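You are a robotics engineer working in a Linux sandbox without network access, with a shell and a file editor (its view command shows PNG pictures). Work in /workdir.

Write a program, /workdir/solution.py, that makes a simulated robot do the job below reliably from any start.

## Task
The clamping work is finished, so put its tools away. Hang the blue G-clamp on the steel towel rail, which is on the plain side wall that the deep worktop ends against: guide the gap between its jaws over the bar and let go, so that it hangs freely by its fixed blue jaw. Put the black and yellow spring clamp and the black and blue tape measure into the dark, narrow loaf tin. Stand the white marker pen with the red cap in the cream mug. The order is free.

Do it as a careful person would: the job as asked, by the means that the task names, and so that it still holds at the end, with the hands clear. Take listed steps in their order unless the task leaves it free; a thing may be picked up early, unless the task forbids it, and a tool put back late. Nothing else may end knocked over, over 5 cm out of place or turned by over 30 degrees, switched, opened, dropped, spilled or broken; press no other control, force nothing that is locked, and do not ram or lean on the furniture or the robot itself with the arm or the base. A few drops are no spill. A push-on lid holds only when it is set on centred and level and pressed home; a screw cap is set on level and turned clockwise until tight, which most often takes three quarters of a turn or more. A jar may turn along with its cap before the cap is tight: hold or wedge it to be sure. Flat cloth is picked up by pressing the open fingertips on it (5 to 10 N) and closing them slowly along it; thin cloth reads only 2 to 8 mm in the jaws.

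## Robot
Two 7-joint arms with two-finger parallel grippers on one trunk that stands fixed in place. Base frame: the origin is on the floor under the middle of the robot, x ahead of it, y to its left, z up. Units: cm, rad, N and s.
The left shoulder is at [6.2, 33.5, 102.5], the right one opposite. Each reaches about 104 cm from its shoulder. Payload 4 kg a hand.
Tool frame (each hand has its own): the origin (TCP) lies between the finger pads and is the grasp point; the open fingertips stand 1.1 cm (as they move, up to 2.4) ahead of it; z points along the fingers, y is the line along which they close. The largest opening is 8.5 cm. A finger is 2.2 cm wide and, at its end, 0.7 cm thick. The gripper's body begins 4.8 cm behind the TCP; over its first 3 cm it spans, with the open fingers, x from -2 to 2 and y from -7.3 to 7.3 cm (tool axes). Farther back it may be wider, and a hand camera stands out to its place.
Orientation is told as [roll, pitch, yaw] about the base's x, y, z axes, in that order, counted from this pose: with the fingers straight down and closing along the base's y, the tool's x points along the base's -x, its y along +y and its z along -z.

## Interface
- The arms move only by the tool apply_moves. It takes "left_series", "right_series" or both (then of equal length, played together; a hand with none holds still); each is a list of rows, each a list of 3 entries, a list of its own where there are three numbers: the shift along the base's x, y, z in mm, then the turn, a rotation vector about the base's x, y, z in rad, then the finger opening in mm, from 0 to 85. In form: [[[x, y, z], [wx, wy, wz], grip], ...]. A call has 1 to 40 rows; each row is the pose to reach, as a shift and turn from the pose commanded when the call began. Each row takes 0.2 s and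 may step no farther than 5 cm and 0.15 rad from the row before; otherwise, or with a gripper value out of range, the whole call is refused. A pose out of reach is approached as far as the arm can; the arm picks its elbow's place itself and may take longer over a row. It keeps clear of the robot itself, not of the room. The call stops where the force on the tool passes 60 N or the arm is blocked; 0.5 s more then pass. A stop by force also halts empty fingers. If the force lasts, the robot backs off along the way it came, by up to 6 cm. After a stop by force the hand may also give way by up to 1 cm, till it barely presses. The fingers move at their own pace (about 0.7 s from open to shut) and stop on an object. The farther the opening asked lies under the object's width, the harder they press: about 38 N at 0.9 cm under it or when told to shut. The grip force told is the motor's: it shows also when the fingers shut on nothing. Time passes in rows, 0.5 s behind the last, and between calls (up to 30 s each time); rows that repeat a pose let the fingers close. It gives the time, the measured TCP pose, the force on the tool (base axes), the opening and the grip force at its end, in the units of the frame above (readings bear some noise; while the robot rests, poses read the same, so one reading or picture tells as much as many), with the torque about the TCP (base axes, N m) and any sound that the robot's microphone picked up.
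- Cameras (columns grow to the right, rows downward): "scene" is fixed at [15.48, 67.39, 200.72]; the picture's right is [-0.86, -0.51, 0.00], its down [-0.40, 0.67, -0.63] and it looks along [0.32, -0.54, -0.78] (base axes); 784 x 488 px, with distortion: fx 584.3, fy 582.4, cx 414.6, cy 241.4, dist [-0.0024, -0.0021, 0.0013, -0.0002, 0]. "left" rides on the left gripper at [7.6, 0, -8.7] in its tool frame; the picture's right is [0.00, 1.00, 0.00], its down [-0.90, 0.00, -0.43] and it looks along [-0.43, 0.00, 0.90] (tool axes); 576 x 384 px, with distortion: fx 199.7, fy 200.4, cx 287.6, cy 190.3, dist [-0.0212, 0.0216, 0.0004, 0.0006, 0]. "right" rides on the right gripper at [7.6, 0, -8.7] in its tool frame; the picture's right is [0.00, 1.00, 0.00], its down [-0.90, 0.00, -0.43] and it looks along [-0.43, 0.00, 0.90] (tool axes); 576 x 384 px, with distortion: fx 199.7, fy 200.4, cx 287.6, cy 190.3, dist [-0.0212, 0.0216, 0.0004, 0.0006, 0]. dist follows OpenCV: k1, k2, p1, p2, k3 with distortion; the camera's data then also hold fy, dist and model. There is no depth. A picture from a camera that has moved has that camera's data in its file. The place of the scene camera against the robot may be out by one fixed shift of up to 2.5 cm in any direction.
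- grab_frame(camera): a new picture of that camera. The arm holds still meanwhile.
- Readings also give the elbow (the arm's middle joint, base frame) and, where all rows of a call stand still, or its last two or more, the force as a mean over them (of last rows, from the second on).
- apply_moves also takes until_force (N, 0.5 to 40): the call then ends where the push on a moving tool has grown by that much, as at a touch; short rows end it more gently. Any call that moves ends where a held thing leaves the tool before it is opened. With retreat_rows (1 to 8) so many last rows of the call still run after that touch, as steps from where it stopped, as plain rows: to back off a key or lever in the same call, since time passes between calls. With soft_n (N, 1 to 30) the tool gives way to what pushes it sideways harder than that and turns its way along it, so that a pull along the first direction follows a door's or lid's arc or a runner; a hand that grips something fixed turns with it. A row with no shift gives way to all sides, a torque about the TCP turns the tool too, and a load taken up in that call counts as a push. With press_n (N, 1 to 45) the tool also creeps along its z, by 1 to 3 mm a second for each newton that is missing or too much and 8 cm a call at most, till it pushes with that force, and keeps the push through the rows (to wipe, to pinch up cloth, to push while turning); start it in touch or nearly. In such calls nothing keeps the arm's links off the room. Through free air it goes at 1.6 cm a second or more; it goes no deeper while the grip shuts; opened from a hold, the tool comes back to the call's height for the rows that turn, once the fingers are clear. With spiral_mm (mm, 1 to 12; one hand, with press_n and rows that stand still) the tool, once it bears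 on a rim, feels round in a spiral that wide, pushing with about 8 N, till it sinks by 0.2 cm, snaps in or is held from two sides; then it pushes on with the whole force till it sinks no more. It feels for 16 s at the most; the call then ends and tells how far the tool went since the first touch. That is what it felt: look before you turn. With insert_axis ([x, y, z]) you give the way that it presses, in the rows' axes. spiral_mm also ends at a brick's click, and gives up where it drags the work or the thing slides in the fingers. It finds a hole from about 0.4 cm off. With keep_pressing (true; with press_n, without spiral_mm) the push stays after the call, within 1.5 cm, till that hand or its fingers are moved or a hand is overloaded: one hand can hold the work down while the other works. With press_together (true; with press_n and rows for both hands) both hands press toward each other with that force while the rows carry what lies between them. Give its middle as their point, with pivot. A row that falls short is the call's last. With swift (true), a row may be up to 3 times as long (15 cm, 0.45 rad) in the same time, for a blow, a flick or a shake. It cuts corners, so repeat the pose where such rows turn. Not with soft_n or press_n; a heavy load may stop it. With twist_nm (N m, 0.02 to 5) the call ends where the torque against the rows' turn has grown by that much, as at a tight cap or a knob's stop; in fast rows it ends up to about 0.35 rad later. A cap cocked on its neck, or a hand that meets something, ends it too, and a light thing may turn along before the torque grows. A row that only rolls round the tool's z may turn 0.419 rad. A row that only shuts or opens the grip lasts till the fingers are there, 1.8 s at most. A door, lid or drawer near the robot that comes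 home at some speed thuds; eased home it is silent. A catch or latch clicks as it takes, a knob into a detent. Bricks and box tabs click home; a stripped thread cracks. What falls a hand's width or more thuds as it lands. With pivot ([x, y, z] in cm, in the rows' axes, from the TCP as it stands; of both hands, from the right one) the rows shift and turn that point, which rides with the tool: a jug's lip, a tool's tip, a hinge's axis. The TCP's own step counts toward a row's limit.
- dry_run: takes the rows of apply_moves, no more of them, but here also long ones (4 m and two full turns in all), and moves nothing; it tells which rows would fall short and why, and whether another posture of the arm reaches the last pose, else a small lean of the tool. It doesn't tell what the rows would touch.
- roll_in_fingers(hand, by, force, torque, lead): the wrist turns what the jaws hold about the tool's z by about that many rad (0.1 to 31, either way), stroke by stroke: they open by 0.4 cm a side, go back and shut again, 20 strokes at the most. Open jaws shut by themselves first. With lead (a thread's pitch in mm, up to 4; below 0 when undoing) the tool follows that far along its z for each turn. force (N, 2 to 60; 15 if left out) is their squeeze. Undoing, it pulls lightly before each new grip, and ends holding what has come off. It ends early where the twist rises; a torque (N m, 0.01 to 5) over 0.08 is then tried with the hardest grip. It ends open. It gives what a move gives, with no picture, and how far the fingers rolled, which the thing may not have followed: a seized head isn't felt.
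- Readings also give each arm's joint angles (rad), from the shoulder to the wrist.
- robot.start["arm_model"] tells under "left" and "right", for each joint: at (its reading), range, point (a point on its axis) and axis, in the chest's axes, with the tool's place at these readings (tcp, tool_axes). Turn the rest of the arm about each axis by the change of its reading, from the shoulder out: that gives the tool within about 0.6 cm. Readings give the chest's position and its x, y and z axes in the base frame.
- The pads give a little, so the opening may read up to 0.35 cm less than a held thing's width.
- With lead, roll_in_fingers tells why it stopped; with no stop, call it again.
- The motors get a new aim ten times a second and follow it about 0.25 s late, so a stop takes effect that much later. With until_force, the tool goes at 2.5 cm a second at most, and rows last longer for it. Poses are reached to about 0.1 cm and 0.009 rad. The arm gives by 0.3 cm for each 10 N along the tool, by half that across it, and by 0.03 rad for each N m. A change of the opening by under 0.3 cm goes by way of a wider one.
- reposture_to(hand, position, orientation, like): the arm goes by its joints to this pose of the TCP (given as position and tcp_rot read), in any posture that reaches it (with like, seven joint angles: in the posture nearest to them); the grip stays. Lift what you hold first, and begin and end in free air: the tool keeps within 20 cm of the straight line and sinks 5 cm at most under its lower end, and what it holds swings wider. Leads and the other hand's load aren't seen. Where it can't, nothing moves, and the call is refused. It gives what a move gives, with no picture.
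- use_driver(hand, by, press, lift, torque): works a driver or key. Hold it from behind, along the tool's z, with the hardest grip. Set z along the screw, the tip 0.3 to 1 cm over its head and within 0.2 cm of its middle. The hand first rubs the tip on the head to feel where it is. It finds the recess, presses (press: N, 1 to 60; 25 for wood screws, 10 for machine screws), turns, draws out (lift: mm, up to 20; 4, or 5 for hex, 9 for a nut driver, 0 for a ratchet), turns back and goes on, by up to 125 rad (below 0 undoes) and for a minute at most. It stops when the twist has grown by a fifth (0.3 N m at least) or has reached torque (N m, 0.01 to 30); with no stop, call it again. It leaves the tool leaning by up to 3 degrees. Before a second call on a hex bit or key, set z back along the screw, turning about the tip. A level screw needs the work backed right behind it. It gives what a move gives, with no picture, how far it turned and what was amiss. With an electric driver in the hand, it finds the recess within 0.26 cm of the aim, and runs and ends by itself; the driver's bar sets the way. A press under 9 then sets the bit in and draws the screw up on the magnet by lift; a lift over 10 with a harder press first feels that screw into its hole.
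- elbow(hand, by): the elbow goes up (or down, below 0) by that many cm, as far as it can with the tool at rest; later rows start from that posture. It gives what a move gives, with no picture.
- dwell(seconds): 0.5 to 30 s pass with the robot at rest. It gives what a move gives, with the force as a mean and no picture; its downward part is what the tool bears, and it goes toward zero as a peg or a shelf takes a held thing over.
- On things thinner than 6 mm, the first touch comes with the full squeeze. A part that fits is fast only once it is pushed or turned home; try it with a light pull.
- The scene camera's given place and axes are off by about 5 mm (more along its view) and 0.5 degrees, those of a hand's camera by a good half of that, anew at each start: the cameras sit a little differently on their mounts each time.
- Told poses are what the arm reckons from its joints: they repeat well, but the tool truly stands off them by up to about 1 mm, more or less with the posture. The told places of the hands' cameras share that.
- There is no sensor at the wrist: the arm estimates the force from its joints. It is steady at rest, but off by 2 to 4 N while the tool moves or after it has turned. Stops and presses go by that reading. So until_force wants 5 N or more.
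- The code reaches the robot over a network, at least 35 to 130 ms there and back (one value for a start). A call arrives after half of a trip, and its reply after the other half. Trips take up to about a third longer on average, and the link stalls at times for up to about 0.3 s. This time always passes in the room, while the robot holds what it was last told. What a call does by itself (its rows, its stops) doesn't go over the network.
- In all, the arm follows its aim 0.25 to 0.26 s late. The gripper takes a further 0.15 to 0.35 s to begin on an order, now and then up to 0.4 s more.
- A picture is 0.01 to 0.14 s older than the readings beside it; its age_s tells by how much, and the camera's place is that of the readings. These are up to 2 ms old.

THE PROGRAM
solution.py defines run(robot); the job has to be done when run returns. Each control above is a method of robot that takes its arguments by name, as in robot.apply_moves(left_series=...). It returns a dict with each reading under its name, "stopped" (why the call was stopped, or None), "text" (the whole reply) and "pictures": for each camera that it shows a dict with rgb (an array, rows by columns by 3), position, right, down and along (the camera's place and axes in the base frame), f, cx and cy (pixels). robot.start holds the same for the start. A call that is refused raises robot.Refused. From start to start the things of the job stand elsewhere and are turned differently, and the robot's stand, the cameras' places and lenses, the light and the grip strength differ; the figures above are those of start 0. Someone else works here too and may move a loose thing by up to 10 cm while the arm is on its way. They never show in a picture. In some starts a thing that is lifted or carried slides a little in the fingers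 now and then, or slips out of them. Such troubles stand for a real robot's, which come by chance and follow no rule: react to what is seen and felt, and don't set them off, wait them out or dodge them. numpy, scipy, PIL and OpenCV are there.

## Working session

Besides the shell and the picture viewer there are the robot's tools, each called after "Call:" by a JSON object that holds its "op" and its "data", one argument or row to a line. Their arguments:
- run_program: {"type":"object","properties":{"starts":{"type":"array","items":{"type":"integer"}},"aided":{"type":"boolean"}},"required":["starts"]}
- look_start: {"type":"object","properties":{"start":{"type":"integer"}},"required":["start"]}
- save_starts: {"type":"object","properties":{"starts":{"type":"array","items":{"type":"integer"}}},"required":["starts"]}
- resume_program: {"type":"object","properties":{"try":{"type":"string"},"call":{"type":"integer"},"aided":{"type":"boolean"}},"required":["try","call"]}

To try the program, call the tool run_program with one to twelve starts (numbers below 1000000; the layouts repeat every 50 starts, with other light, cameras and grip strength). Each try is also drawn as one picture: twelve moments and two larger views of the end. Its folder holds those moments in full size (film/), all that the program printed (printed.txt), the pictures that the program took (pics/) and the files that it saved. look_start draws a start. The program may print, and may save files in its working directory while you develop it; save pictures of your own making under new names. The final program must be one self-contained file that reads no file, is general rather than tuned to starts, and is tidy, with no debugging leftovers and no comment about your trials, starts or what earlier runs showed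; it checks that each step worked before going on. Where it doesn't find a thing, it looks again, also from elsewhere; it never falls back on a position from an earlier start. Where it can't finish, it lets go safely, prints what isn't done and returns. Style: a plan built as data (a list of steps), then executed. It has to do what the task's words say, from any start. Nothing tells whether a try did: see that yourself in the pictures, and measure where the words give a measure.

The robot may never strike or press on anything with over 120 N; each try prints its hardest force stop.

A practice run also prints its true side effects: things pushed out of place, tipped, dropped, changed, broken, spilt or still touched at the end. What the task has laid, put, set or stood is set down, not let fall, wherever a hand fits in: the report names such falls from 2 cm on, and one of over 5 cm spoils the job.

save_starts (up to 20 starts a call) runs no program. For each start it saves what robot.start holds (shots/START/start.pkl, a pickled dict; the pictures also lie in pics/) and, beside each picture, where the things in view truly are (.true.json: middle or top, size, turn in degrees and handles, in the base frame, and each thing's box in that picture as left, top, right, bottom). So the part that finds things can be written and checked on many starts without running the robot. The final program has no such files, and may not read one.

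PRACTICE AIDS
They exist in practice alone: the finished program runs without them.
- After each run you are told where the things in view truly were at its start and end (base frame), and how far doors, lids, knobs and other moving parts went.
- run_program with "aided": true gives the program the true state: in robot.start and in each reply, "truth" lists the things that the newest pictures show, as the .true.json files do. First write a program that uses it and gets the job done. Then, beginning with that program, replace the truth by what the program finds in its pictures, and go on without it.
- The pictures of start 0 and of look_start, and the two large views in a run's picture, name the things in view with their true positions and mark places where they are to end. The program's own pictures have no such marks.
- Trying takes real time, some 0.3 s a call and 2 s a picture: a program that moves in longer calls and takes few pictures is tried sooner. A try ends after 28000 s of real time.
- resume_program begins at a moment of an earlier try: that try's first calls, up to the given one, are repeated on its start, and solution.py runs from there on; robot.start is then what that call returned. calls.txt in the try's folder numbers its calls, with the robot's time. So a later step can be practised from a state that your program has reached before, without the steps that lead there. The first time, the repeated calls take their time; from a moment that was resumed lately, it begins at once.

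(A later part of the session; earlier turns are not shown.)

```bash
cd /workdir && sed -n 1,330p src/h_planner.py
```

```text
# ------------------------------------------------------------------ planning

PARKED = np.array([0, -0.25, 0, 1.25, 0, 1.85, 1.6])
PLAY = 2.0
HANDOVER_COST = 2.5
# A grasp that costs more is worth sliding a thing for, or dragging it; each such move raises that bar.
SHUNT_COST, DRAG_COST, MOVE_COST = 12.0, 15.5, 1.2
EASY_REACH = 68.0
EASY_SQUEEZE = 13.0
TIP_GAP = -0.05


def opening_for(width):
    """How far the fingers open to take or release something so wide."""
    return np.minimum(width + PLAY, WIDE_OPEN)


@dataclass
class Grasps:
    """Tool poses in a thing's frame, with the width that each pinches and how far the fingertips reach past it."""
    tools: np.ndarray
    widths: np.ndarray
    bites: np.ndarray
    costs: np.ndarray

    def __getitem__(self, index):
        return Grasps(self.tools[index], self.widths[index], self.bites[index], self.costs[index])

    def load(self, name, index):
        return Load(name, inverse(self.tools[index]), self.bites[index])

    @property
    def openings(self):
        return opening_for(self.widths)

    def strain(self, shape, poses):
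        """Cost of the squeeze that keeps the thing from turning in each grasp; the poses broadcast against the grasps.

        Flat pads resist a turn in the thing's own plane far better than one out of it.
        """
        pads = self.tools[:, :3, 3] + (fingertip(self.widths) - 1.2)[:, None] * self.tools[:, :3, 2]
        x, y, _ = (shape.balance - pads).T * shape.weight / EASY_SQUEEZE
        up = np.moveaxis(poses[..., 2, :3], -1, 0)
        return (x * x + y * y) * up[2] ** 2 + (0.3 * (x * up[1] - y * up[0])) ** 2

    def pull(self, shape, poses):
        """Cost of the share of the thing's weight that draws it out toward the fingertips."""
        down = -(poses[..., 2, :3] * self.tools[:, :3, 2]).sum(axis=-1)
        return shape.weight * np.maximum(down - 0.3, 0)

    def frailty(self, shape):
        """Cost of carrying a heavy thing by a narrow part, which can roll between the pads, or with their very tips."""
        return 0.12 * (shape.weight / self.widths) ** 2 + 0.26 * (shape.weight * np.maximum(1.05 - self.bites, 0)) ** 2


def room_to_enter(shape, tools, width):
    """How far the hand keeps off a thing as it comes in to each grasp, opened for a width."""
    balls = np.vstack([finger_balls(opening_for(width)), HAND_BODY])
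    return clearance(tools[:, None] @ shift(-np.arange(0, 6, 0.7)[:, None] * Z), balls, shape.solids(np.eye(4)), 1.0).min(axis=1)


def site_grasps(shape):
    """Every approach to every site that keeps the open hand off the thing."""
    angle, flip = combinations(np.radians(np.arange(0, 360, 12)), [0, np.pi])
    rows = []
    for site in shape.sites:
        frame = facing(site.point, Z if abs(site.closing[2]) < 0.5 else X, site.closing) @ turn(Z, -np.pi / 2)
        tools = frame @ turn(Y, angle) @ turn(Z, flip) @ shift(0, 0, site.bite - fingertip(site.width))
        free = room_to_enter(shape, tools, site.width)
        rows += [(tool, site.width, site.bite, site.cost + 0.5 * max(0.6 - room, 0)) for tool, room in zip(tools, free) if room > 0.15]
    return Grasps(*map(np.array, zip(*rows)))


def hand_gaps(first, second):
    """Clearance between two hands on one thing, for each pair of their grasps."""
    a, b = ([carry_balls(tool, hand_balls(opening)) for tool, opening in zip(each.tools, each.openings)] for each in (first, second))
    starts, b = np.cumsum([0] + [len(balls) for balls in b[:-1]]), np.vstack(b)
    return np.array([np.minimum.reduceat(Cluster(balls).distance(b[:, :3]) - b[:, 3], starts) for balls in a])


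def cheapest_path(nodes, costs, true_cost, familiar):
    """The nodes on a cheap way from the first to the second.

    Only edges that come into question are worked out. The others count as ever dearer, except among the first, familiar nodes.
    """
    checked, strange = np.zeros(costs.shape, bool), np.indices(costs.shape).max(axis=0) >= familiar
    for caution in np.linspace(0, 4, 1500):
        before, path = dijkstra(costs * (1 + caution * (strange & ~checked)), indices=0, return_predecessors=True)[1], [1]
        while path[0] > 0:
            path.insert(0, before[path[0]])
        if path[0] < 0:
            break
        unchecked = [edge for edge in zip(path, path[1:]) if not checked[edge]]
        if not unchecked:
            return nodes[path]
        a, b = min(unchecked, key=min)
        costs[a, b] = costs[b, a] = true_cost(nodes[a], nodes[b])
        checked[a, b] = checked[b, a] = True
    return None


@dataclass
class Stroke:
    """Straight moves of one hand through its key poses, begun in a given posture."""
    hand: str
    keys: np.ndarray
    posture: np.ndarray
    width: float
    cost: float = 0.0
    index: int = 0

    @property
    def opening(self):
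        return opening_for(self.width)


@dataclass
class Options:
    """Many possible strokes: their costs so far, the widths and the weight that they pinch, and a way to get their key poses."""
    costs: np.ndarray
    widths: np.ndarray
    weight: float
    keys: callable


class Planner:
    """Chooses grasps, places, viewpoints and ways that the arms can reach without touching anything."""

    def __init__(self, rig, scene):
        self.rig, self.scene = rig, scene
        self.random = np.random.default_rng(0)
        self.site_grasps = {name: site_grasps(shape) for name, shape in SHAPES.items() if shape.sites}
        self.onward, self.tried_holds = {}, {name: [] for name in SHAPES}
        self.waypoints = {hand: PARKED[None] for hand in HANDS}
        self.parked = {hand: Stroke(hand, arm.chain(PARKED[None])[2], PARKED, WIDE_OPEN) for hand, arm in rig.arms.items()}

    def _usual_room(self, hand):
        """The room as it is while the other arm is parked."""
        return self.scene.room() + [Cluster(self.sweep(self.parked[other(hand)]) + [0, 0, 0, 3])]

    def _present_room(self, hand):
        return self.scene.room() + [Cluster(self.rig.cluster(other(hand)).balls + [0, 0, 0, 3])]

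    def _mount(self, hand):
        return Box(shift(self.rig.arms[hand].shoulder - 10 * Z), (7, 7, 18))

    def _bay(self, hand):
        """The space beside and behind the place where an arm parks."""
        return Box(shift(-30, 125 * np.sign(self.rig.arms[hand].shoulder[1]), 100), (50, 100, 200))

    def _postures(self, hand, keys, weight, solids, origin=None):
        """For each series of tool poses, the cost of the best way to hold the arm, and its first posture.

        origin is the posture that a load is carried from or to, if that is not the present one.
        """
        arm = self.rig.arms[hand]
        q = arm.postures(keys.reshape(-1, 4, 4)).reshape(keys.shape[:2] + (-1, 7))
        places, axes, _ = arm.chain(q[:, :, :len(arm.SWIVELS)])
        room = np.tile(gap(arm.links(places), arm.RADII, solids, care=8.0).min(axis=1), 4)
        margin = arm.margin(q).min(axis=1)
        jump = abs(np.diff(q, axis=1)).max(axis=(1, 3), initial=0)
        change = abs(q[:, 0] - (self.rig.joints(hand) if origin is None else origin))
        toil = 0.12 if origin is not None or hand in self.rig.loads else 0.03
        costs = np.tile(0.3 * arm.SWIVELS ** 2 + arm.overload(places, axes, weight).max(axis=1), 4)
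        costs += 0.4 * np.sqrt(change.max(axis=-1)) + toil * change.sum(axis=-1)
        costs += 2 * np.maximum(0.45 - margin, 0) + 0.1 * (8 - room) + 0.3 * jump
        costs[(margin < 0.12) | (room < 2) | (jump > 1.0)] = np.inf
        best = costs.argmin(axis=1)
        return costs.min(axis=1), q[np.arange(len(q)), 0, best]

    def _rate(self, hand, options, solids, groups=None, room=None):
        """Total costs and postures of the options, worked out until each group's best is known.

        Each batch takes in the most promising ones, and a thinning sample of the rest.
        """
        arm, room = self.rig.arms[hand], room or self._usual_room(hand)
        groups = np.zeros(len(options.costs), int) if groups is None else groups
        waiting = np.argsort(options.costs)[:np.isfinite(options.costs).sum()]
        best, totals, postures = np.full(groups.max(initial=0) + 1, np.inf), np.full(len(groups), np.inf), {}
        for _ in range(60):
            if not len(waiting):
                break
            ranks = np.arange(min(len(waiting), 250))
            ranks += ((len(waiting) - len(ranks)) * (ranks / 250) ** 4).astype(int)
            batch, waiting = waiting[ranks], np.delete(waiting, ranks)
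            keys = options.keys(batch)
            steps = keys[:, :-1, None] + np.diff(keys, axis=1)[:, :, None] * np.arange(3)[:, None, None] / 3
            steps = np.concatenate([steps.reshape(len(keys), -1, 4, 4), keys[:, -1:]], axis=1)
            free = np.where(arm.slack(arm.wrists(keys)).min(axis=1) > 1.2, 1.5, -1.0)
            for balls, against, spare, chosen in [(HAND_BODY, room + solids + [self._mount(hand)], 0.7, True)] + [
                    (finger_balls(opening_for(width)), self.scene.fittings() + solids, 0.0, options.widths[batch] == width)
                    for width in np.unique(options.widths[batch])]:
                chosen = chosen & (free > 0.2)
                free[chosen] = np.minimum(free[chosen], clearance(steps[chosen], balls, against, 2.2).min(axis=1) - spare)
            batch, keys, free = (each[free > 0.2] for each in (batch, keys, free))
            if len(batch):
                costs, q = self._postures(hand, keys, options.weight, room + solids)
                totals[batch] = options.costs[batch] + costs + 0.6 * (1.5 - free) ** 2
                postures.update(zip(batch, q))
                np.minimum.at(best, groups[batch], totals[batch])
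                waiting = waiting[options.costs[waiting] + 0.5 < best[groups[waiting]]]
        return totals, postures

    def _traced(self, hand, keys, q, solids):
        """The exact first posture, if the arm can follow the keys from it."""
        arm = self.rig.arms[hand]
        q, reached = arm.follow(q, keys[0], rounds=8)
        way = [q]
        for pose in [pose for a, b in zip(keys, keys[1:]) for pose in between(a, b, 3.0, 0.15)]:
            q, arrived = arm.follow(q, pose)
            way.append(q)
            reached &= arrived
        places, _, poses = arm.chain(np.array(way))
        room = min(gap(arm.links(places), arm.RADII, solids).min(), arm.own_gap(places, poses, self.rig.burden(hand)).min())
        return way[0] if reached and arm.margin(np.array(way)).min() > 0.06 and room > 1 else None

    def _strokes(self, hand, options, totals, postures, room=None):
        """The rated options that bear a close check, best first."""
        for index in np.argsort(totals)[:min(25, np.isfinite(totals).sum())]:
            keys = options.keys(np.array([index]))[0]
            posture = self._traced(hand, keys, postures[index], room or self._usual_room(hand))
            if posture is not None:
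                yield Stroke(hand, keys, posture, options.widths[index], totals[index], index)

    def _best(self, hand, options, solids, room):
        """The best of the options to which the arm has a way from where it is."""
        strokes = self._strokes(hand, options, *self._rate(hand, options, solids, room=room), room)
        return next((stroke for stroke in islice(strokes, 7) if self.route(hand, stroke.posture, rounds=1) is not None), None)

    def _pinches(self, name):
        """Grasps from above with the fingertips no lower than the worktop: their tool poses, and how each holds the thing."""
        pose, shape, grasps = self.scene.poses[name], SHAPES[name], self.site_grasps[name]
        tools = pose @ grasps.tools
        index, roll = combinations(np.flatnonzero((tools[:, 2, 2] < -0.55) & (abs(tools[:, 2, 1]) < 0.3)), np.radians(np.arange(-24, 25, 6)))
        grasps, tools = grasps[index], tools[index]
        points = tools[:, :3, 3] + (fingertip(grasps.widths) - grasps.bites)[:, None] * tools[:, :3, 2]
        faces = points[:, 2] + np.outer([-0.5, 0.5], grasps.widths * tools[:, 2, 1])
        tools = about(points, (roll - np.arcsin(tools[:, 2, 1]))[:, None] * unit(np.cross(tools[:, :3, 1], Z))) @ tools
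        lowest = np.minimum(*[tools[:, 2, 3] + fingertip(opening) * tools[:, 2, 2] - 1.1 * abs(tools[:, 2, 0])
                              - (opening / 2 + 0.7) * abs(tools[:, 2, 1]) for opening in (grasps.widths, grasps.openings)])
        back = np.maximum(WORKTOP + TIP_GAP - lowest, 0) / -tools[:, 2, 2]
        tools, grasps.tools = (each @ shift(-back[:, None] * Z) for each in (tools, grasps.tools))
        tips = tools[:, 2, 3] + fingertip(grasps.widths) * tools[:, 2, 2] + np.outer([-0.5, 0.5], grasps.widths * tools[:, 2, 1])
        grasps.bites = (faces - tips).min(axis=0) + 0.6 * abs(tools[:, 2, 0])
        room = np.zeros(len(tools))
        for width in np.unique(grasps.widths):
            room[grasps.widths == width] = room_to_enter(shape, inverse(pose) @ tools[grasps.widths == width], width)
        grasps.costs += (1 + shape.weight) * np.maximum(0.83 - grasps.bites, 0) ** 2 + 0.5 * (1 + tools[:, 2, 2])
        grasps.costs += (1 + shape.weight + 6 * np.maximum(0.8 - room, 0)) * abs(roll)
        for held, width in self.tried_holds[name]:
            grasps.costs += 0.7 * (apart(grasps.tools, inverse(held))[1] < 0.5) + 0.5 * (grasps.widths == width)
        useful = (grasps.bites > -0.2) & (room > 0.2)
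        return tools[useful], grasps[useful]

    def _liftings(self, name):
        """The tool poses in which each hold takes up a thing's weight, and those holds.

        Where its weight would twist it, it is reared up on its far end. A shallow hold does not carry a heavy thing safely.
        """
        pose, shape = self.scene.poses[name], SHAPES[name]
        tools, holds = self._pinches(name)
        index, rear = combinations(np.arange(len(tools)), np.radians([0, 40, 65, 78]))
        useful = (rear == 0) | (holds.strain(shape, pose)[index] > 1.2)
        tools, holds, rear = tools[index[useful]], holds[index[useful]], rear[useful]
        pads = tools[:, :3, 3] + tools[:, :3, 2]
        axes = unit(np.cross(Z, carry(pose, np.array([shape.balance]))[0] - pads))
        motions = np.stack([about(pads, share * rear[:, None] * axes) for share in np.linspace(0, 1, 5)], axis=1)
        sunk = WORKTOP - carry(motions @ pose, shape.corners[::3])[..., 2].min(axis=-1)
        strain = holds.strain(shape, motions[:, -1] @ pose)
        holds.costs += strain + 2 * np.maximum(strain - 1.2, 0) + 0.8 * rear + 0.13 * shape.weight ** 2 * ramp(holds.bites, 0.75, 0.62)
        return shift((sunk - sunk[:, :1])[..., None] * Z) @ motions @ tools[:, None], holds

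    def _pick_options(self, hand, name, liftings, holds):
        """Strokes that pinch a thing and lift it, away from the edge if there is room. The worktop shares the weight at first."""
        arm, weight, inward = self.rig.arms[hand], SHAPES[name].weight, shift(self.scene.inward(name))
        solids = self.scene.solids(name)

        def keys(batch):
            rising = list(np.moveaxis(liftings[batch], 1, 0))
            free = clearance(shift(2.5 * Z) @ inward @ rising[-1], HAND_BODY, solids, 2.0) > 1.2
            safer = arm.drawn_in(np.where(free[:, None, None], inward, np.eye(4)) @ rising[-1], weight)
            lifted = [arm.eased(shift(height * Z) @ safer) for height in (3.5, 12)]
            return np.stack(self._way_in(hand, rising[0]) + rising + [shift(2 * Z) @ rising[-1]] + lifted, axis=1)

        return Options(self._if_reached(hand, liftings, holds.costs), holds.widths, weight / 2, keys)

    def above(self, hand, tools):
        return self.rig.arms[hand].eased(shift(12 * Z) @ tools)

    def _way_in(self, hand, tools):
        return [self.above(hand, tools), tools @ shift(-5 * Z)]

    def _if_reached(self, hand, series, costs):
        """The costs, made infinite where a series of tool poses leaves the arm's reach."""
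        arm = self.rig.arms[hand]
        return np.where(arm.slack(arm.wrists(series)).min(axis=-1) > 1.2, costs, np.inf)

    def _risk(self, name, grasps, poses):
        """Cost of the chance that a thing turns in the fingers, or slides out where it would fall badly."""
        strain = grasps.strain(SHAPES[name], poses)
        return strain + self.scene.exposure(poses) * (3 * strain + 1.3 * grasps.pull(SHAPES[name], poses))

    def _place_options(self, hand, name, goals, grasps):
        """Every goal with every grasp: the way in, and then the hand drawn back."""
        arm, count = self.rig.arms[hand], len(grasps.costs)
        costs = goals.costs[:, None] + grasps.costs + self._risk(name, grasps, goals.ways[:, -1:])
        costs += self.scene.exposure(goals.ways[:, -1:]) * grasps.frailty(SHAPES[name])
        costs[clearance(goals.ways[:, 0], SHAPES[name].balls, [self._mount(each) for each in HANDS]) < 1.5] = np.inf
        for key in (1, -1):
            costs[arm.slack(carry(goals.ways[:, key], arm.wrists(grasps.tools))) < 1.2] = np.inf
        costs[carry(goals.ways[:, -1], arm.wrists(grasps.tools))[..., 2] < WORKTOP + 8] = np.inf

        def keys(batch):
            tools = goals.ways[batch // count] @ grasps.tools[batch % count, None]
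            tools[:, 0] = arm.eased(tools[:, 0])
            return np.concatenate([tools, tools[:, [-1, 0]] @ shift(-5 * Z)], axis=1)

        return Options(costs.ravel(), np.tile(grasps.widths, len(goals.costs)), SHAPES[name].weight, keys)

    def _direct_costs(self, hand, name, goals, grasps, each=True):
        """What it costs to bring the thing home in each grasp, or in the most promising ones."""
        groups = np.tile(np.arange(len(grasps.costs)), len(goals.costs))
        options = self._place_options(hand, name, goals, grasps)
        totals = self._rate(hand, options, self.scene.solids(name), groups * each)[0]
        return totals.reshape(-1, len(grasps.costs)).min(axis=0, initial=np.inf)

    def _passing_costs(self, name, grasps, onward):
        """What it costs to pass the thing from each grasp to each site grasp of the other hand, and go on."""
```

```bash
cd /workdir && sed -n 331,700p src/h_planner.py
```

```text
        gaps = hand_gaps(grasps, self.site_grasps[name])
        costs = HANDOVER_COST + 0.3 * grasps.frailty(SHAPES[name])[:, None] + 0.5 * np.maximum(3 - gaps, 0) + onward
        return np.where(gaps > 0.8, costs, np.inf)

    def _onward_costs(self, hand, name, home):
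        """What it costs a hand to bring the thing home from each site grasp: by itself, and with one more handover."""
        if (name, home) not in self.onward:
            grasps, goals = self.site_grasps[name], self.scene.goals(name, home)
            direct = {each: self._direct_costs(each, name, goals, grasps) for each in HANDS}
            self.onward[name, home] = {each: (
                direct[each], grasps.costs + self._passing_costs(name, grasps, direct[other(each)]).min(axis=1)) for each in HANDS}
        return self.onward[name, home][hand]

    def _homeward(self, hand, name, home, holds, passing, each=True):
        """What it costs to bring a thing home from each hold, by passing it to the other hand or else straight."""
        if passing:
            return holds.costs + self._passing_costs(name, holds, np.minimum(*self._onward_costs(other(hand), name, home))).min(axis=1)
        return self._direct_costs(hand, name, self.scene.goals(name, home), holds, each)

    def pick(self, name, home):
        """The best stroke to pick a thing up for its way home, if there is one, and the load that it gives."""
        rated, found = [], []
        self.onward.clear()
        for hand in HANDS:
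            liftings, holds = self._liftings(name)
            options = self._pick_options(hand, name, liftings, holds)
            holds.costs, postures = self._rate(hand, options, self.scene.solids(name), np.arange(len(holds.costs)))
            rated.append((hand, options, holds, postures, np.argsort(holds.costs)[:min(120, np.isfinite(holds.costs).sum())]))
        for passing in (False, True):
            for hand, options, holds, postures, good in [each for each in rated if len(each[-1])]:
                totals = np.full(len(holds.costs), np.inf)
                totals[good] = self._homeward(hand, name, home, holds[good], passing, each=False)
                stroke = next(self._strokes(hand, options, totals, postures), None)
                if stroke:
                    found.append((stroke, holds.load(name, stroke.index)))
            if any(stroke.cost < 2 * HANDOVER_COST for stroke, _ in found):
                break
        return min(found, key=lambda each: each[0].cost, default=(None, None))

    def _drag_options(self, hand, name, count=40000):
        """Strokes in which the shut fingers reach behind a part of a thing and draw it nearer along the worktop."""
        pose, shape, arm, fingers = self.scene.poses[name], SHAPES[name], self.rig.arms[hand], finger_balls(0.0)
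        balance = carry(pose, np.array([shape.balance]))[0]
        ranges = np.array([(-1.4, 1.4), (6, 18), (-7, 7), (-2, 2), (-0.6, 0.6), (0, 1.1), (0, 4)])
        veer, length, behind, aside, heading, lean, quarter = self.random.uniform(*ranges.T, (count, len(ranges))).T
        line = shift(balance) @ turn(Z, np.arctan2(*(balance - arm.shoulder)[1::-1]) + veer)
        tools = line @ shift(np.c_[behind, aside, 0 * aside]) @ turn(Z, heading - veer) @ turn(Y, -lean) @ FINGERS_DOWN
        tools = tools @ turn(Z, np.floor(quarter) * np.pi / 2) @ shift(-fingertip(0.0) * Z)
        tools[:, 2, 3] += WORKTOP + 0.3 - (carry(tools, fingers[:, :3])[..., 2] - fingers[:, 3]).min(axis=1)
        motions, costs = self.scene.sliding(name, -length[:, None] * line[:, :3, 0], np.zeros(count))
        ends = self._remoteness(motions[:, -1] @ pose)
        costs += 0.25 * np.maximum(ends - EASY_REACH, 0) + 0.5 * abs(aside) + 0.2 * np.maximum(behind, 0) + lean ** 2
        fair = np.isfinite(self._if_reached(hand, tools[:, None], costs)) & (ends < self._remoteness(pose) - 4)
        tools, pulls, costs, direction = tools[fair], motions[fair, -1], costs[fair], -line[fair, :3, 0]
        room = np.array([clearance(shift(each * direction) @ tools, fingers, shape.solids(pose), 1.0) for each in range(4)])
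        costs = np.where((room[0] > 0.3) & (room.min(axis=0) < -0.4), costs + 4 * (1 - room[0]) ** 2, np.inf)
        drawn = shift((room < 0).argmax(axis=0)[:, None] * direction) @ pulls @ tools
        keys = np.stack([self.above(hand, tools), shift(4 * Z) @ tools, tools, drawn, self.above(hand, drawn)], axis=1)
        return Options(costs, np.full(len(costs), -PLAY), 0.0, lambda batch: keys[batch])

    def _remoteness(self, poses):
        """How far each pose is from the nearer shoulder."""
        return np.min([np.linalg.norm((poses[..., :3, 3] - arm.shoulder)[..., :2], axis=-1) for arm in self.rig.arms.values()], axis=0)

    def _prospects(self, name, home, motions):
        """What it would cost to pick a thing up and bring it home if it were first moved by each motion."""
        (liftings, holds), costs = self._liftings(name), np.full(len(motions), np.inf)
        liftings, holds = (each[np.argsort(holds.costs)[:120]] for each in (liftings, holds))
        for hand in HANDS:
            totals = np.minimum(*(self._homeward(hand, name, home, holds, passing) for passing in (False, True)))
            motion, hold = combinations(np.arange(len(motions)), np.argsort(totals)[:30])
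            options = self._pick_options(hand, name, motions[motion, None] @ liftings[hold], replace(holds, costs=totals)[hold])
            np.minimum.at(costs, motion, self._rate(hand, options, self.scene.solids(name), motion)[0])
        return costs

    def _shunts(self, name, home, limit):
        """Strokes that pinch a thing and slide it to where it can be picked for less than the limit, or a step toward there."""
        pose, shape = self.scene.poses[name], SHAPES[name]
        along, depth, yaw = combinations(np.arange(-42, 43, 6), [-2, 1], np.radians(np.arange(-180, 181, 15)))
        depth = depth + self.scene.lane - (inverse(self.scene.bench) @ pose)[0, 3]
        motions, costs = self.scene.sliding(name, np.c_[depth, along] @ self.scene.bench[:3, :2].T, yaw)
        costs += 0.02 * abs(along) + 0.1 * abs(yaw)
        motions, costs, places = (each[np.isfinite(costs)] for each in (motions, costs, np.c_[along, depth, 23 * yaw]))
        gains, near = np.minimum(self._prospects(name, home, motions[:, -1]) - limit, 1), cdist(places, places) < 7
        tools, holds = self._pinches(name)
        holds.costs += 0.3 * holds.strain(shape, pose)
        pinching = {hand: self._if_reached(hand, motions[:, -1:, None] @ tools[:, None], holds.costs) for hand in HANDS}
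        onward, either = 3 * np.maximum(gains, near @ gains / near.sum(axis=1).max(initial=1)), np.hstack(list(pinching.values())) / 2
        step = np.where(np.linalg.norm(places, axis=1) > 11, 4, np.inf)
        for _ in range(2):
            onward = np.minimum(onward, step + (either + (either + onward[:, None]).min(axis=0, initial=np.inf)).min(axis=1))
        for hand in HANDS:
            totals = self._if_reached(hand, tools[:, None], pinching[hand] + (costs + onward)[:, None])
            motion, hold = np.unravel_index(np.argsort(totals, axis=None)[:6000], totals.shape)
            raised = shift(0.4 * Z) @ tools[hold]
            way = [tools[hold], raised, *np.moveaxis(motions[motion] @ raised[:, None], 1, 0)]
            keys = np.stack(self._way_in(hand, way[0]) + way + [self.above(hand, way[-1])], axis=1)
            options = Options(totals[motion, hold], holds.widths[hold], 0.0, keys.__getitem__)
            yield from (stroke for stroke in self._first(hand, name, options) if stroke.cost < 0)

    def _first(self, hand, name, options):
        """A list with the best of the options, if any of them is possible."""
        return list(islice(self._strokes(hand, options, *self._rate(hand, options, self.scene.solids(name))), 1))

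    def approach(self, name, home, moves):
        """The stroke that picks a thing up, with its load; or one that first moves it to where a grasp is better.

        moves is how often it has been moved already.
        """
        stroke, load = self.pick(name, home)
        limit = (stroke.cost if stroke else np.inf) - MOVE_COST * moves
        if self.scene.bench is not None and limit > SHUNT_COST:
            better = list(self._shunts(name, home, min(limit, 18)))
            if not better and limit > DRAG_COST and self._remoteness(self.scene.poses[name]) > EASY_REACH:
                better = [drag for hand in HANDS for drag in self._first(hand, name, self._drag_options(hand, name))]
            if better:
                return min(better, key=lambda each: each.cost), None
        if not stroke:
            raise DeadEnd(f"no grasp of the {name} leads to the {home}")
        return stroke, load

    def still_clear(self, stroke, name):
        """Whether a stroke still keeps the hand off everything but the named thing."""
        way = np.concatenate([between(a, b, 1.0, 0.1) for a, b in zip(stroke.keys, stroke.keys[1:])])
        balls = np.vstack([finger_balls(stroke.opening), HAND_BODY])
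        return clearance(way, balls, self.scene.solids(name) + self.scene.fittings()).min() > 0

    def _present_grasp(self, hand):
        load = self.rig.loads[hand]
        return Grasps(*(np.array([each]) for each in (inverse(load.pose), self.rig.opening(hand), load.bite, 0.0)))

    def place(self, hand, home, begun=None):
        """The best stroke that brings what the hand holds home, if there is one; a begun one is given up only for good reason."""
        name = self.rig.loads[hand].name
        options = self._place_options(hand, name, self.scene.goals(name, home), self._present_grasp(hand))
        if begun:
            options.costs[begun.index] -= 0.7
        return self._best(hand, options, self.scene.solids(name), self._present_room(hand))

    def handover(self, giver, home, limit, last):
        """Strokes of giver and taker, and the taker's load, if that costs under the limit.

        Unless this is the last handover, it may be a step toward another.
        """
        name, taker = self.rig.loads[giver].name, other(giver)
        grasps, goals, found = self.site_grasps[name], self.scene.goals(name, home), []
        direct, indirect = self._onward_costs(taker, name, home)
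        indirect = indirect + (np.inf if last else 0)
        costs = self._passing_costs(name, self._present_grasp(giver), np.minimum(direct, indirect))[0]
        for index in np.argsort(costs)[:min(14, (costs < limit).sum())]:
            options = self._place_options(taker, name, goals, grasps[[index]])
            placing = next(self._strokes(taker, options, *self._rate(taker, options, self.scene.solids(name))), None)
            if placing or np.isfinite(indirect[index]):
                strokes = self._meeting(giver, grasps[[index]], placing if direct[index] < indirect[index] else None)
                if strokes:
                    found.append((costs[index] + strokes[0].cost, *strokes, grasps.load(name, index)))
            if len(found) == 6:
                break
        return min(found, key=lambda each: each[0])[1:] if found else None

    def _meeting_poses(self, present, final, count=12000):
        """Random poses for a thing between the arms: any way up, as it is held now, or as it is to end."""
        spread = self.random.uniform(0, 1, (count, 1)) * self.random.normal(size=(2, count, 3))
        poses = spin(1.5 * spread[0]) @ present
        poses[::2] = turn(Z, self.random.uniform(0, 2 * np.pi, count // 2)) @ spin(0.6 * spread[0, ::2]) @ final
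        poses[:, :3, 3] = self.random.uniform([36, -30, 108], [82, 30, 130], (count, 3))
        poses[1::6, :3, 3] = present[:3, 3] + 12 * spread[1, 1::6]
        return poses

    def _meeting(self, giver, taking, placing):
        """Strokes in which the giver offers its load and the taker grasps it, well placed for the stroke that follows."""
        name, taker, present = self.rig.loads[giver].name, other(giver), self.rig.held(giver)
        grasps = {giver: self._present_grasp(giver), taker: taking}
        origins = {giver: self.rig.joints(giver), taker: placing.posture if placing else None}
        poses = self._meeting_poses(present, placing.keys[3] @ inverse(taking.tools[0]) if placing else present)
        room, keys, postures = self.scene.room() + [self.scene.no_fly()], {}, {}
        distance, angle = apart(present, poses)
        totals = grasps[giver].frailty(SHAPES[name]) * (0.02 * distance + 0.5 * angle + self.scene.exposure(poses, caution=10))
        totals += 1.5 * self.scene.exposure(poses)
        for hand, backs in ((giver, [[0], [-8]]), (taker, [[-8], [0]])):
            arm, keys[hand] = self.rig.arms[hand], poses[:, None] @ grasps[hand].tools @ shift(backs * Z)
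            wrists = arm.wrists(keys[hand])
            totals += 2 * self._risk(name, grasps[hand], poses) + 0.05 * np.maximum(15 - wrists[:, 0, 1] * np.sign(arm.shoulder[1]), 0)
            totals[(arm.slack(wrists).min(axis=1) < 4) | (wrists[:, 0, 2] < WORKTOP + 16)] = np.inf
        totals[clearance(poses, SHAPES[name].balls, room) < 4] = np.inf
        chosen = np.argsort(totals)[:400]
        for hand, origin in origins.items():
            costs, postures[hand] = self._postures(hand, keys[hand][chosen], SHAPES[name].weight, room, origin)
            if origin is not None:
                tools = self.rig.arms[hand].chain(np.linspace(origin, postures[hand], 9))[2]
                costs += 0.4 * self._hazard(name, grasps[hand], tools).mean(axis=0)
            totals[chosen] += costs
        for i in np.argsort(totals[chosen])[:min(30, np.isfinite(totals[chosen]).sum())]:
            strokes = []
            for hand, grasp in grasps.items():
                solids = room + [Cluster(self.rig.arms[other(hand)].balls(postures[other(hand)][i]) + [0, 0, 0, 4])]
                series = keys[hand][chosen[i]]
                posture = self._traced(hand, series, postures[hand][i], solids)
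                if posture is not None and clearance(series, hand_balls(grasp.openings[0]), solids).min() > 2:
                    strokes.append(Stroke(hand, series, posture, grasp.widths[0], totals[chosen[i]]))
            if len(strokes) == 2:
                return strokes
        return None

    def sweep(self, stroke):
        """Balls around all that an arm passes through in a stroke."""
        arm, q, balls = self.rig.arms[stroke.hand], stroke.posture, []
        for key in stroke.keys:
            q = arm.follow(q, key, rounds=8)[0]
            balls += [arm.balls(q), carry_balls(key, hand_balls(stroke.opening))]
        return np.vstack(balls)

    def viewpoint(self, hand, points, distance, direction, leeway=np.pi, beside=None, count=5000):
        """A pose from which the hand's camera sees the points, from about the given distance and direction.

        leeway is the largest angle off that direction; beside is a stroke that the other arm is about to make.
        """
        arm, middle, burden = self.rig.arms[hand], points.mean(axis=0), self.rig.burden(hand)
        wanted = unit(unit(direction) + self.random.normal(size=(count, 3)) * self.random.uniform(0, 0.7, (count, 1)))
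        reach = self.random.uniform(0.9, 1.3, count) + self.random.exponential(0.15, count)
        cameras = facing(middle + wanted * distance * reach[:, None], -wanted, self.random.normal(size=(count, 3)))
        cameras = cameras @ spin(self.random.uniform([-0.55, -0.4, 0], [0.05, 0.4, 0], (count, 3)))
        tools = cameras @ inverse(CAMERA_IN_TOOL)
        rival = self.sweep(beside) if beside else self.rig.cluster(other(hand)).balls
        rays = unit(carry(inverse(cameras), points))
        seen = (abs(rays[..., 0]) < 1.25 * rays[..., 2]) & (abs(rays[..., 1]) < 0.85 * rays[..., 2])
        seen &= ~hidden(CAMERA_IN_TOOL[None, :3, 3], carry(inverse(tools), points), burden)
        seen &= ~hidden(cameras[:, :3, 3], points[None], rival[::2])
        askew = np.arccos(np.clip(wanted @ unit(direction), -1, 1))
        costs = 4 * (1 - seen.mean(axis=1)) + 1.5 * askew + 1.5 * reach + 0.3 * self._present_hazard(hand, tools)
        solids = self.scene.solids() + [self.scene.no_fly()]
        room = self._present_room(hand) + [Cluster(rival + [0, 0, 0, 7]), self._bay(other(hand))]
        costs[(seen.mean(axis=1) < 0.5) | (askew > leeway) | (arm.slack(arm.wrists(tools)) < 3)] = np.inf
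        fair = np.flatnonzero(np.isfinite(costs))
        costs[fair[clearance(tools[fair], burden, room + solids) < 3]] = np.inf
        options = Options(costs, np.full(count, self.rig.opening(hand)), self.rig.weight(hand), lambda batch: tools[batch, None])
        return self._best(hand, options, solids, room)

    def _hazard(self, name, grasp, tools):
        """How far each tool pose puts a held thing at risk; that counts most where it would fall badly."""
        shape, poses = SHAPES[name], tools @ inverse(grasp.tools[0])
        overtaxed = np.maximum(grasp.strain(shape, poses) - 0.35, 0)
        falling = 10 * (overtaxed + grasp.pull(shape, poses)) + 0.6 * grasp.frailty(shape)
        return overtaxed + 2 * overtaxed ** 2 + self.scene.exposure(poses) * falling

    def _present_hazard(self, hand, tools):
        load = self.rig.loads.get(hand)
        return self._hazard(load.name, self._present_grasp(hand), tools) if load else np.zeros(tools.shape[:-2])

    def route(self, hand, goal, rounds=4):
        """Postures from the present one to the goal, between which the joints can go straight, if there are any."""
        arm, start, burden = self.rig.arms[hand], self.rig.joints(hand), self.rig.burden(hand)
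        solids = self.scene.room() + self.scene.solids() + [self.rig.cluster(other(hand))]

        def room(q):
            places, _, poses = arm.chain(q)
            return np.min([gap(arm.links(places), arm.RADII, solids) - 1, arm.own_gap(places, poses, burden),
                           clearance(poses, burden, solids + [self.scene.no_fly(), self._mount(hand)])], axis=0)

        def hazard(q):
            places, axes, poses = arm.chain(q)
            return self._present_hazard(hand, poses) + 3 * arm.overload(places, axes, self.rig.weight(hand))

        ends = np.array([start, goal])
        tight = room(ends)[:, None] - 0.3

        def effort(a, b):
            """The length of a straight piece, weighted by its hazard; zero if it is blocked."""
            way = np.linspace(a, b, 3 + int(abs(b - a).sum() / 0.08))
            passable = (room(way) > np.minimum((tight + 8 * cdist(ends, way, "chebyshev")).min(axis=0), 3.0)).all()
            return passable * (np.linalg.norm(b - a) * (1 + hazard(way).mean()) + 0.3)

        if 0 < effort(start, goal) < np.linalg.norm(goal - start) + 0.5:
            self._remember(hand, ends)
            return ends
        path = None
        for _ in range(rounds):
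            known, fresh = (each[(arm.margin(each) > 0.15) & (room(each) > 3.2)]
                            for each in (self.waypoints[hand], self._postures_near(hand, ends if path is None else path)))
            nodes = np.vstack([ends, known, fresh[np.argsort(hazard(fresh) // 3, kind="stable")[:150]]])
            hazards = sum(hazard(nodes + share * (nodes[:, None] - nodes)) for share in (0.1, 0.3, 0.5)) / 8
            found = cheapest_path(nodes, cdist(nodes, nodes) * (1 + hazards + hazards.T) + 0.3, effort, 2 + len(known))
            if found is not None:
                path = found
                self._remember(hand, path)
                if hazard(np.linspace(path[:-1], path[1:], 12)).max() < 3:
                    break
        return path

    def _remember(self, hand, path):
        """Keeps the postures of a free way for later searches."""
        older = self.waypoints[hand][cdist(self.waypoints[hand], path).min(axis=1) > 0.05]
        self.waypoints[hand] = np.vstack([path, older[:35]])

    def _postures_near(self, hand, way, count=900):
        """Random postures about a way: drawn toward the open air, to just above its start or to just above and short of its end.

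        Half of them hold a load the same way up as at the end.
        """
        arm, legs = self.rig.arms[hand], self.random.integers(len(way) - 1, size=count)
        samples = way[legs] + (way[legs + 1] - way[legs]) * self.random.uniform(-0.4, 1.4, (count, 1)).clip(0, 1)
        samples += self.random.normal(size=samples.shape) * self.random.uniform(0, 0.9, (count, 1)) ** 2
        poses = arm.chain(samples)[2]
        open_air = self.random.normal(arm.shoulder * [1, 0.6, 1] + [35, 0, 35], 14, (count, 3))
        poses[:, :3, 3] += self.random.uniform(-0.3, 1, (count, 1)).clip(0) * (open_air - poses[:, :3, 3])
        first, last = arm.chain(way[[0, -1]])[2]
        if hand in self.rig.loads:
            up = poses[::2, :3, :3] @ last[2, :3]
            poses[::2] = about(poses[::2, :3, 3], unit(np.cross(up, Z)) * np.arccos(up[:, 2:].clip(-1, 1))) @ poses[::2]
        poses[::5, :3, 3] = self.random.normal(first[:3, 3] + 9 * Z, 4, (count // 5, 3))
        poses[1::10] = shift(self.random.normal(8 * Z, 4, (count // 10, 3))) @ last @ shift(self.random.uniform(-20, 6, (count // 10, 1)).clip(max=0) * Z)
        samples[1::10] = way[-1]
        return arm.follow(samples, poses)[0]
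```

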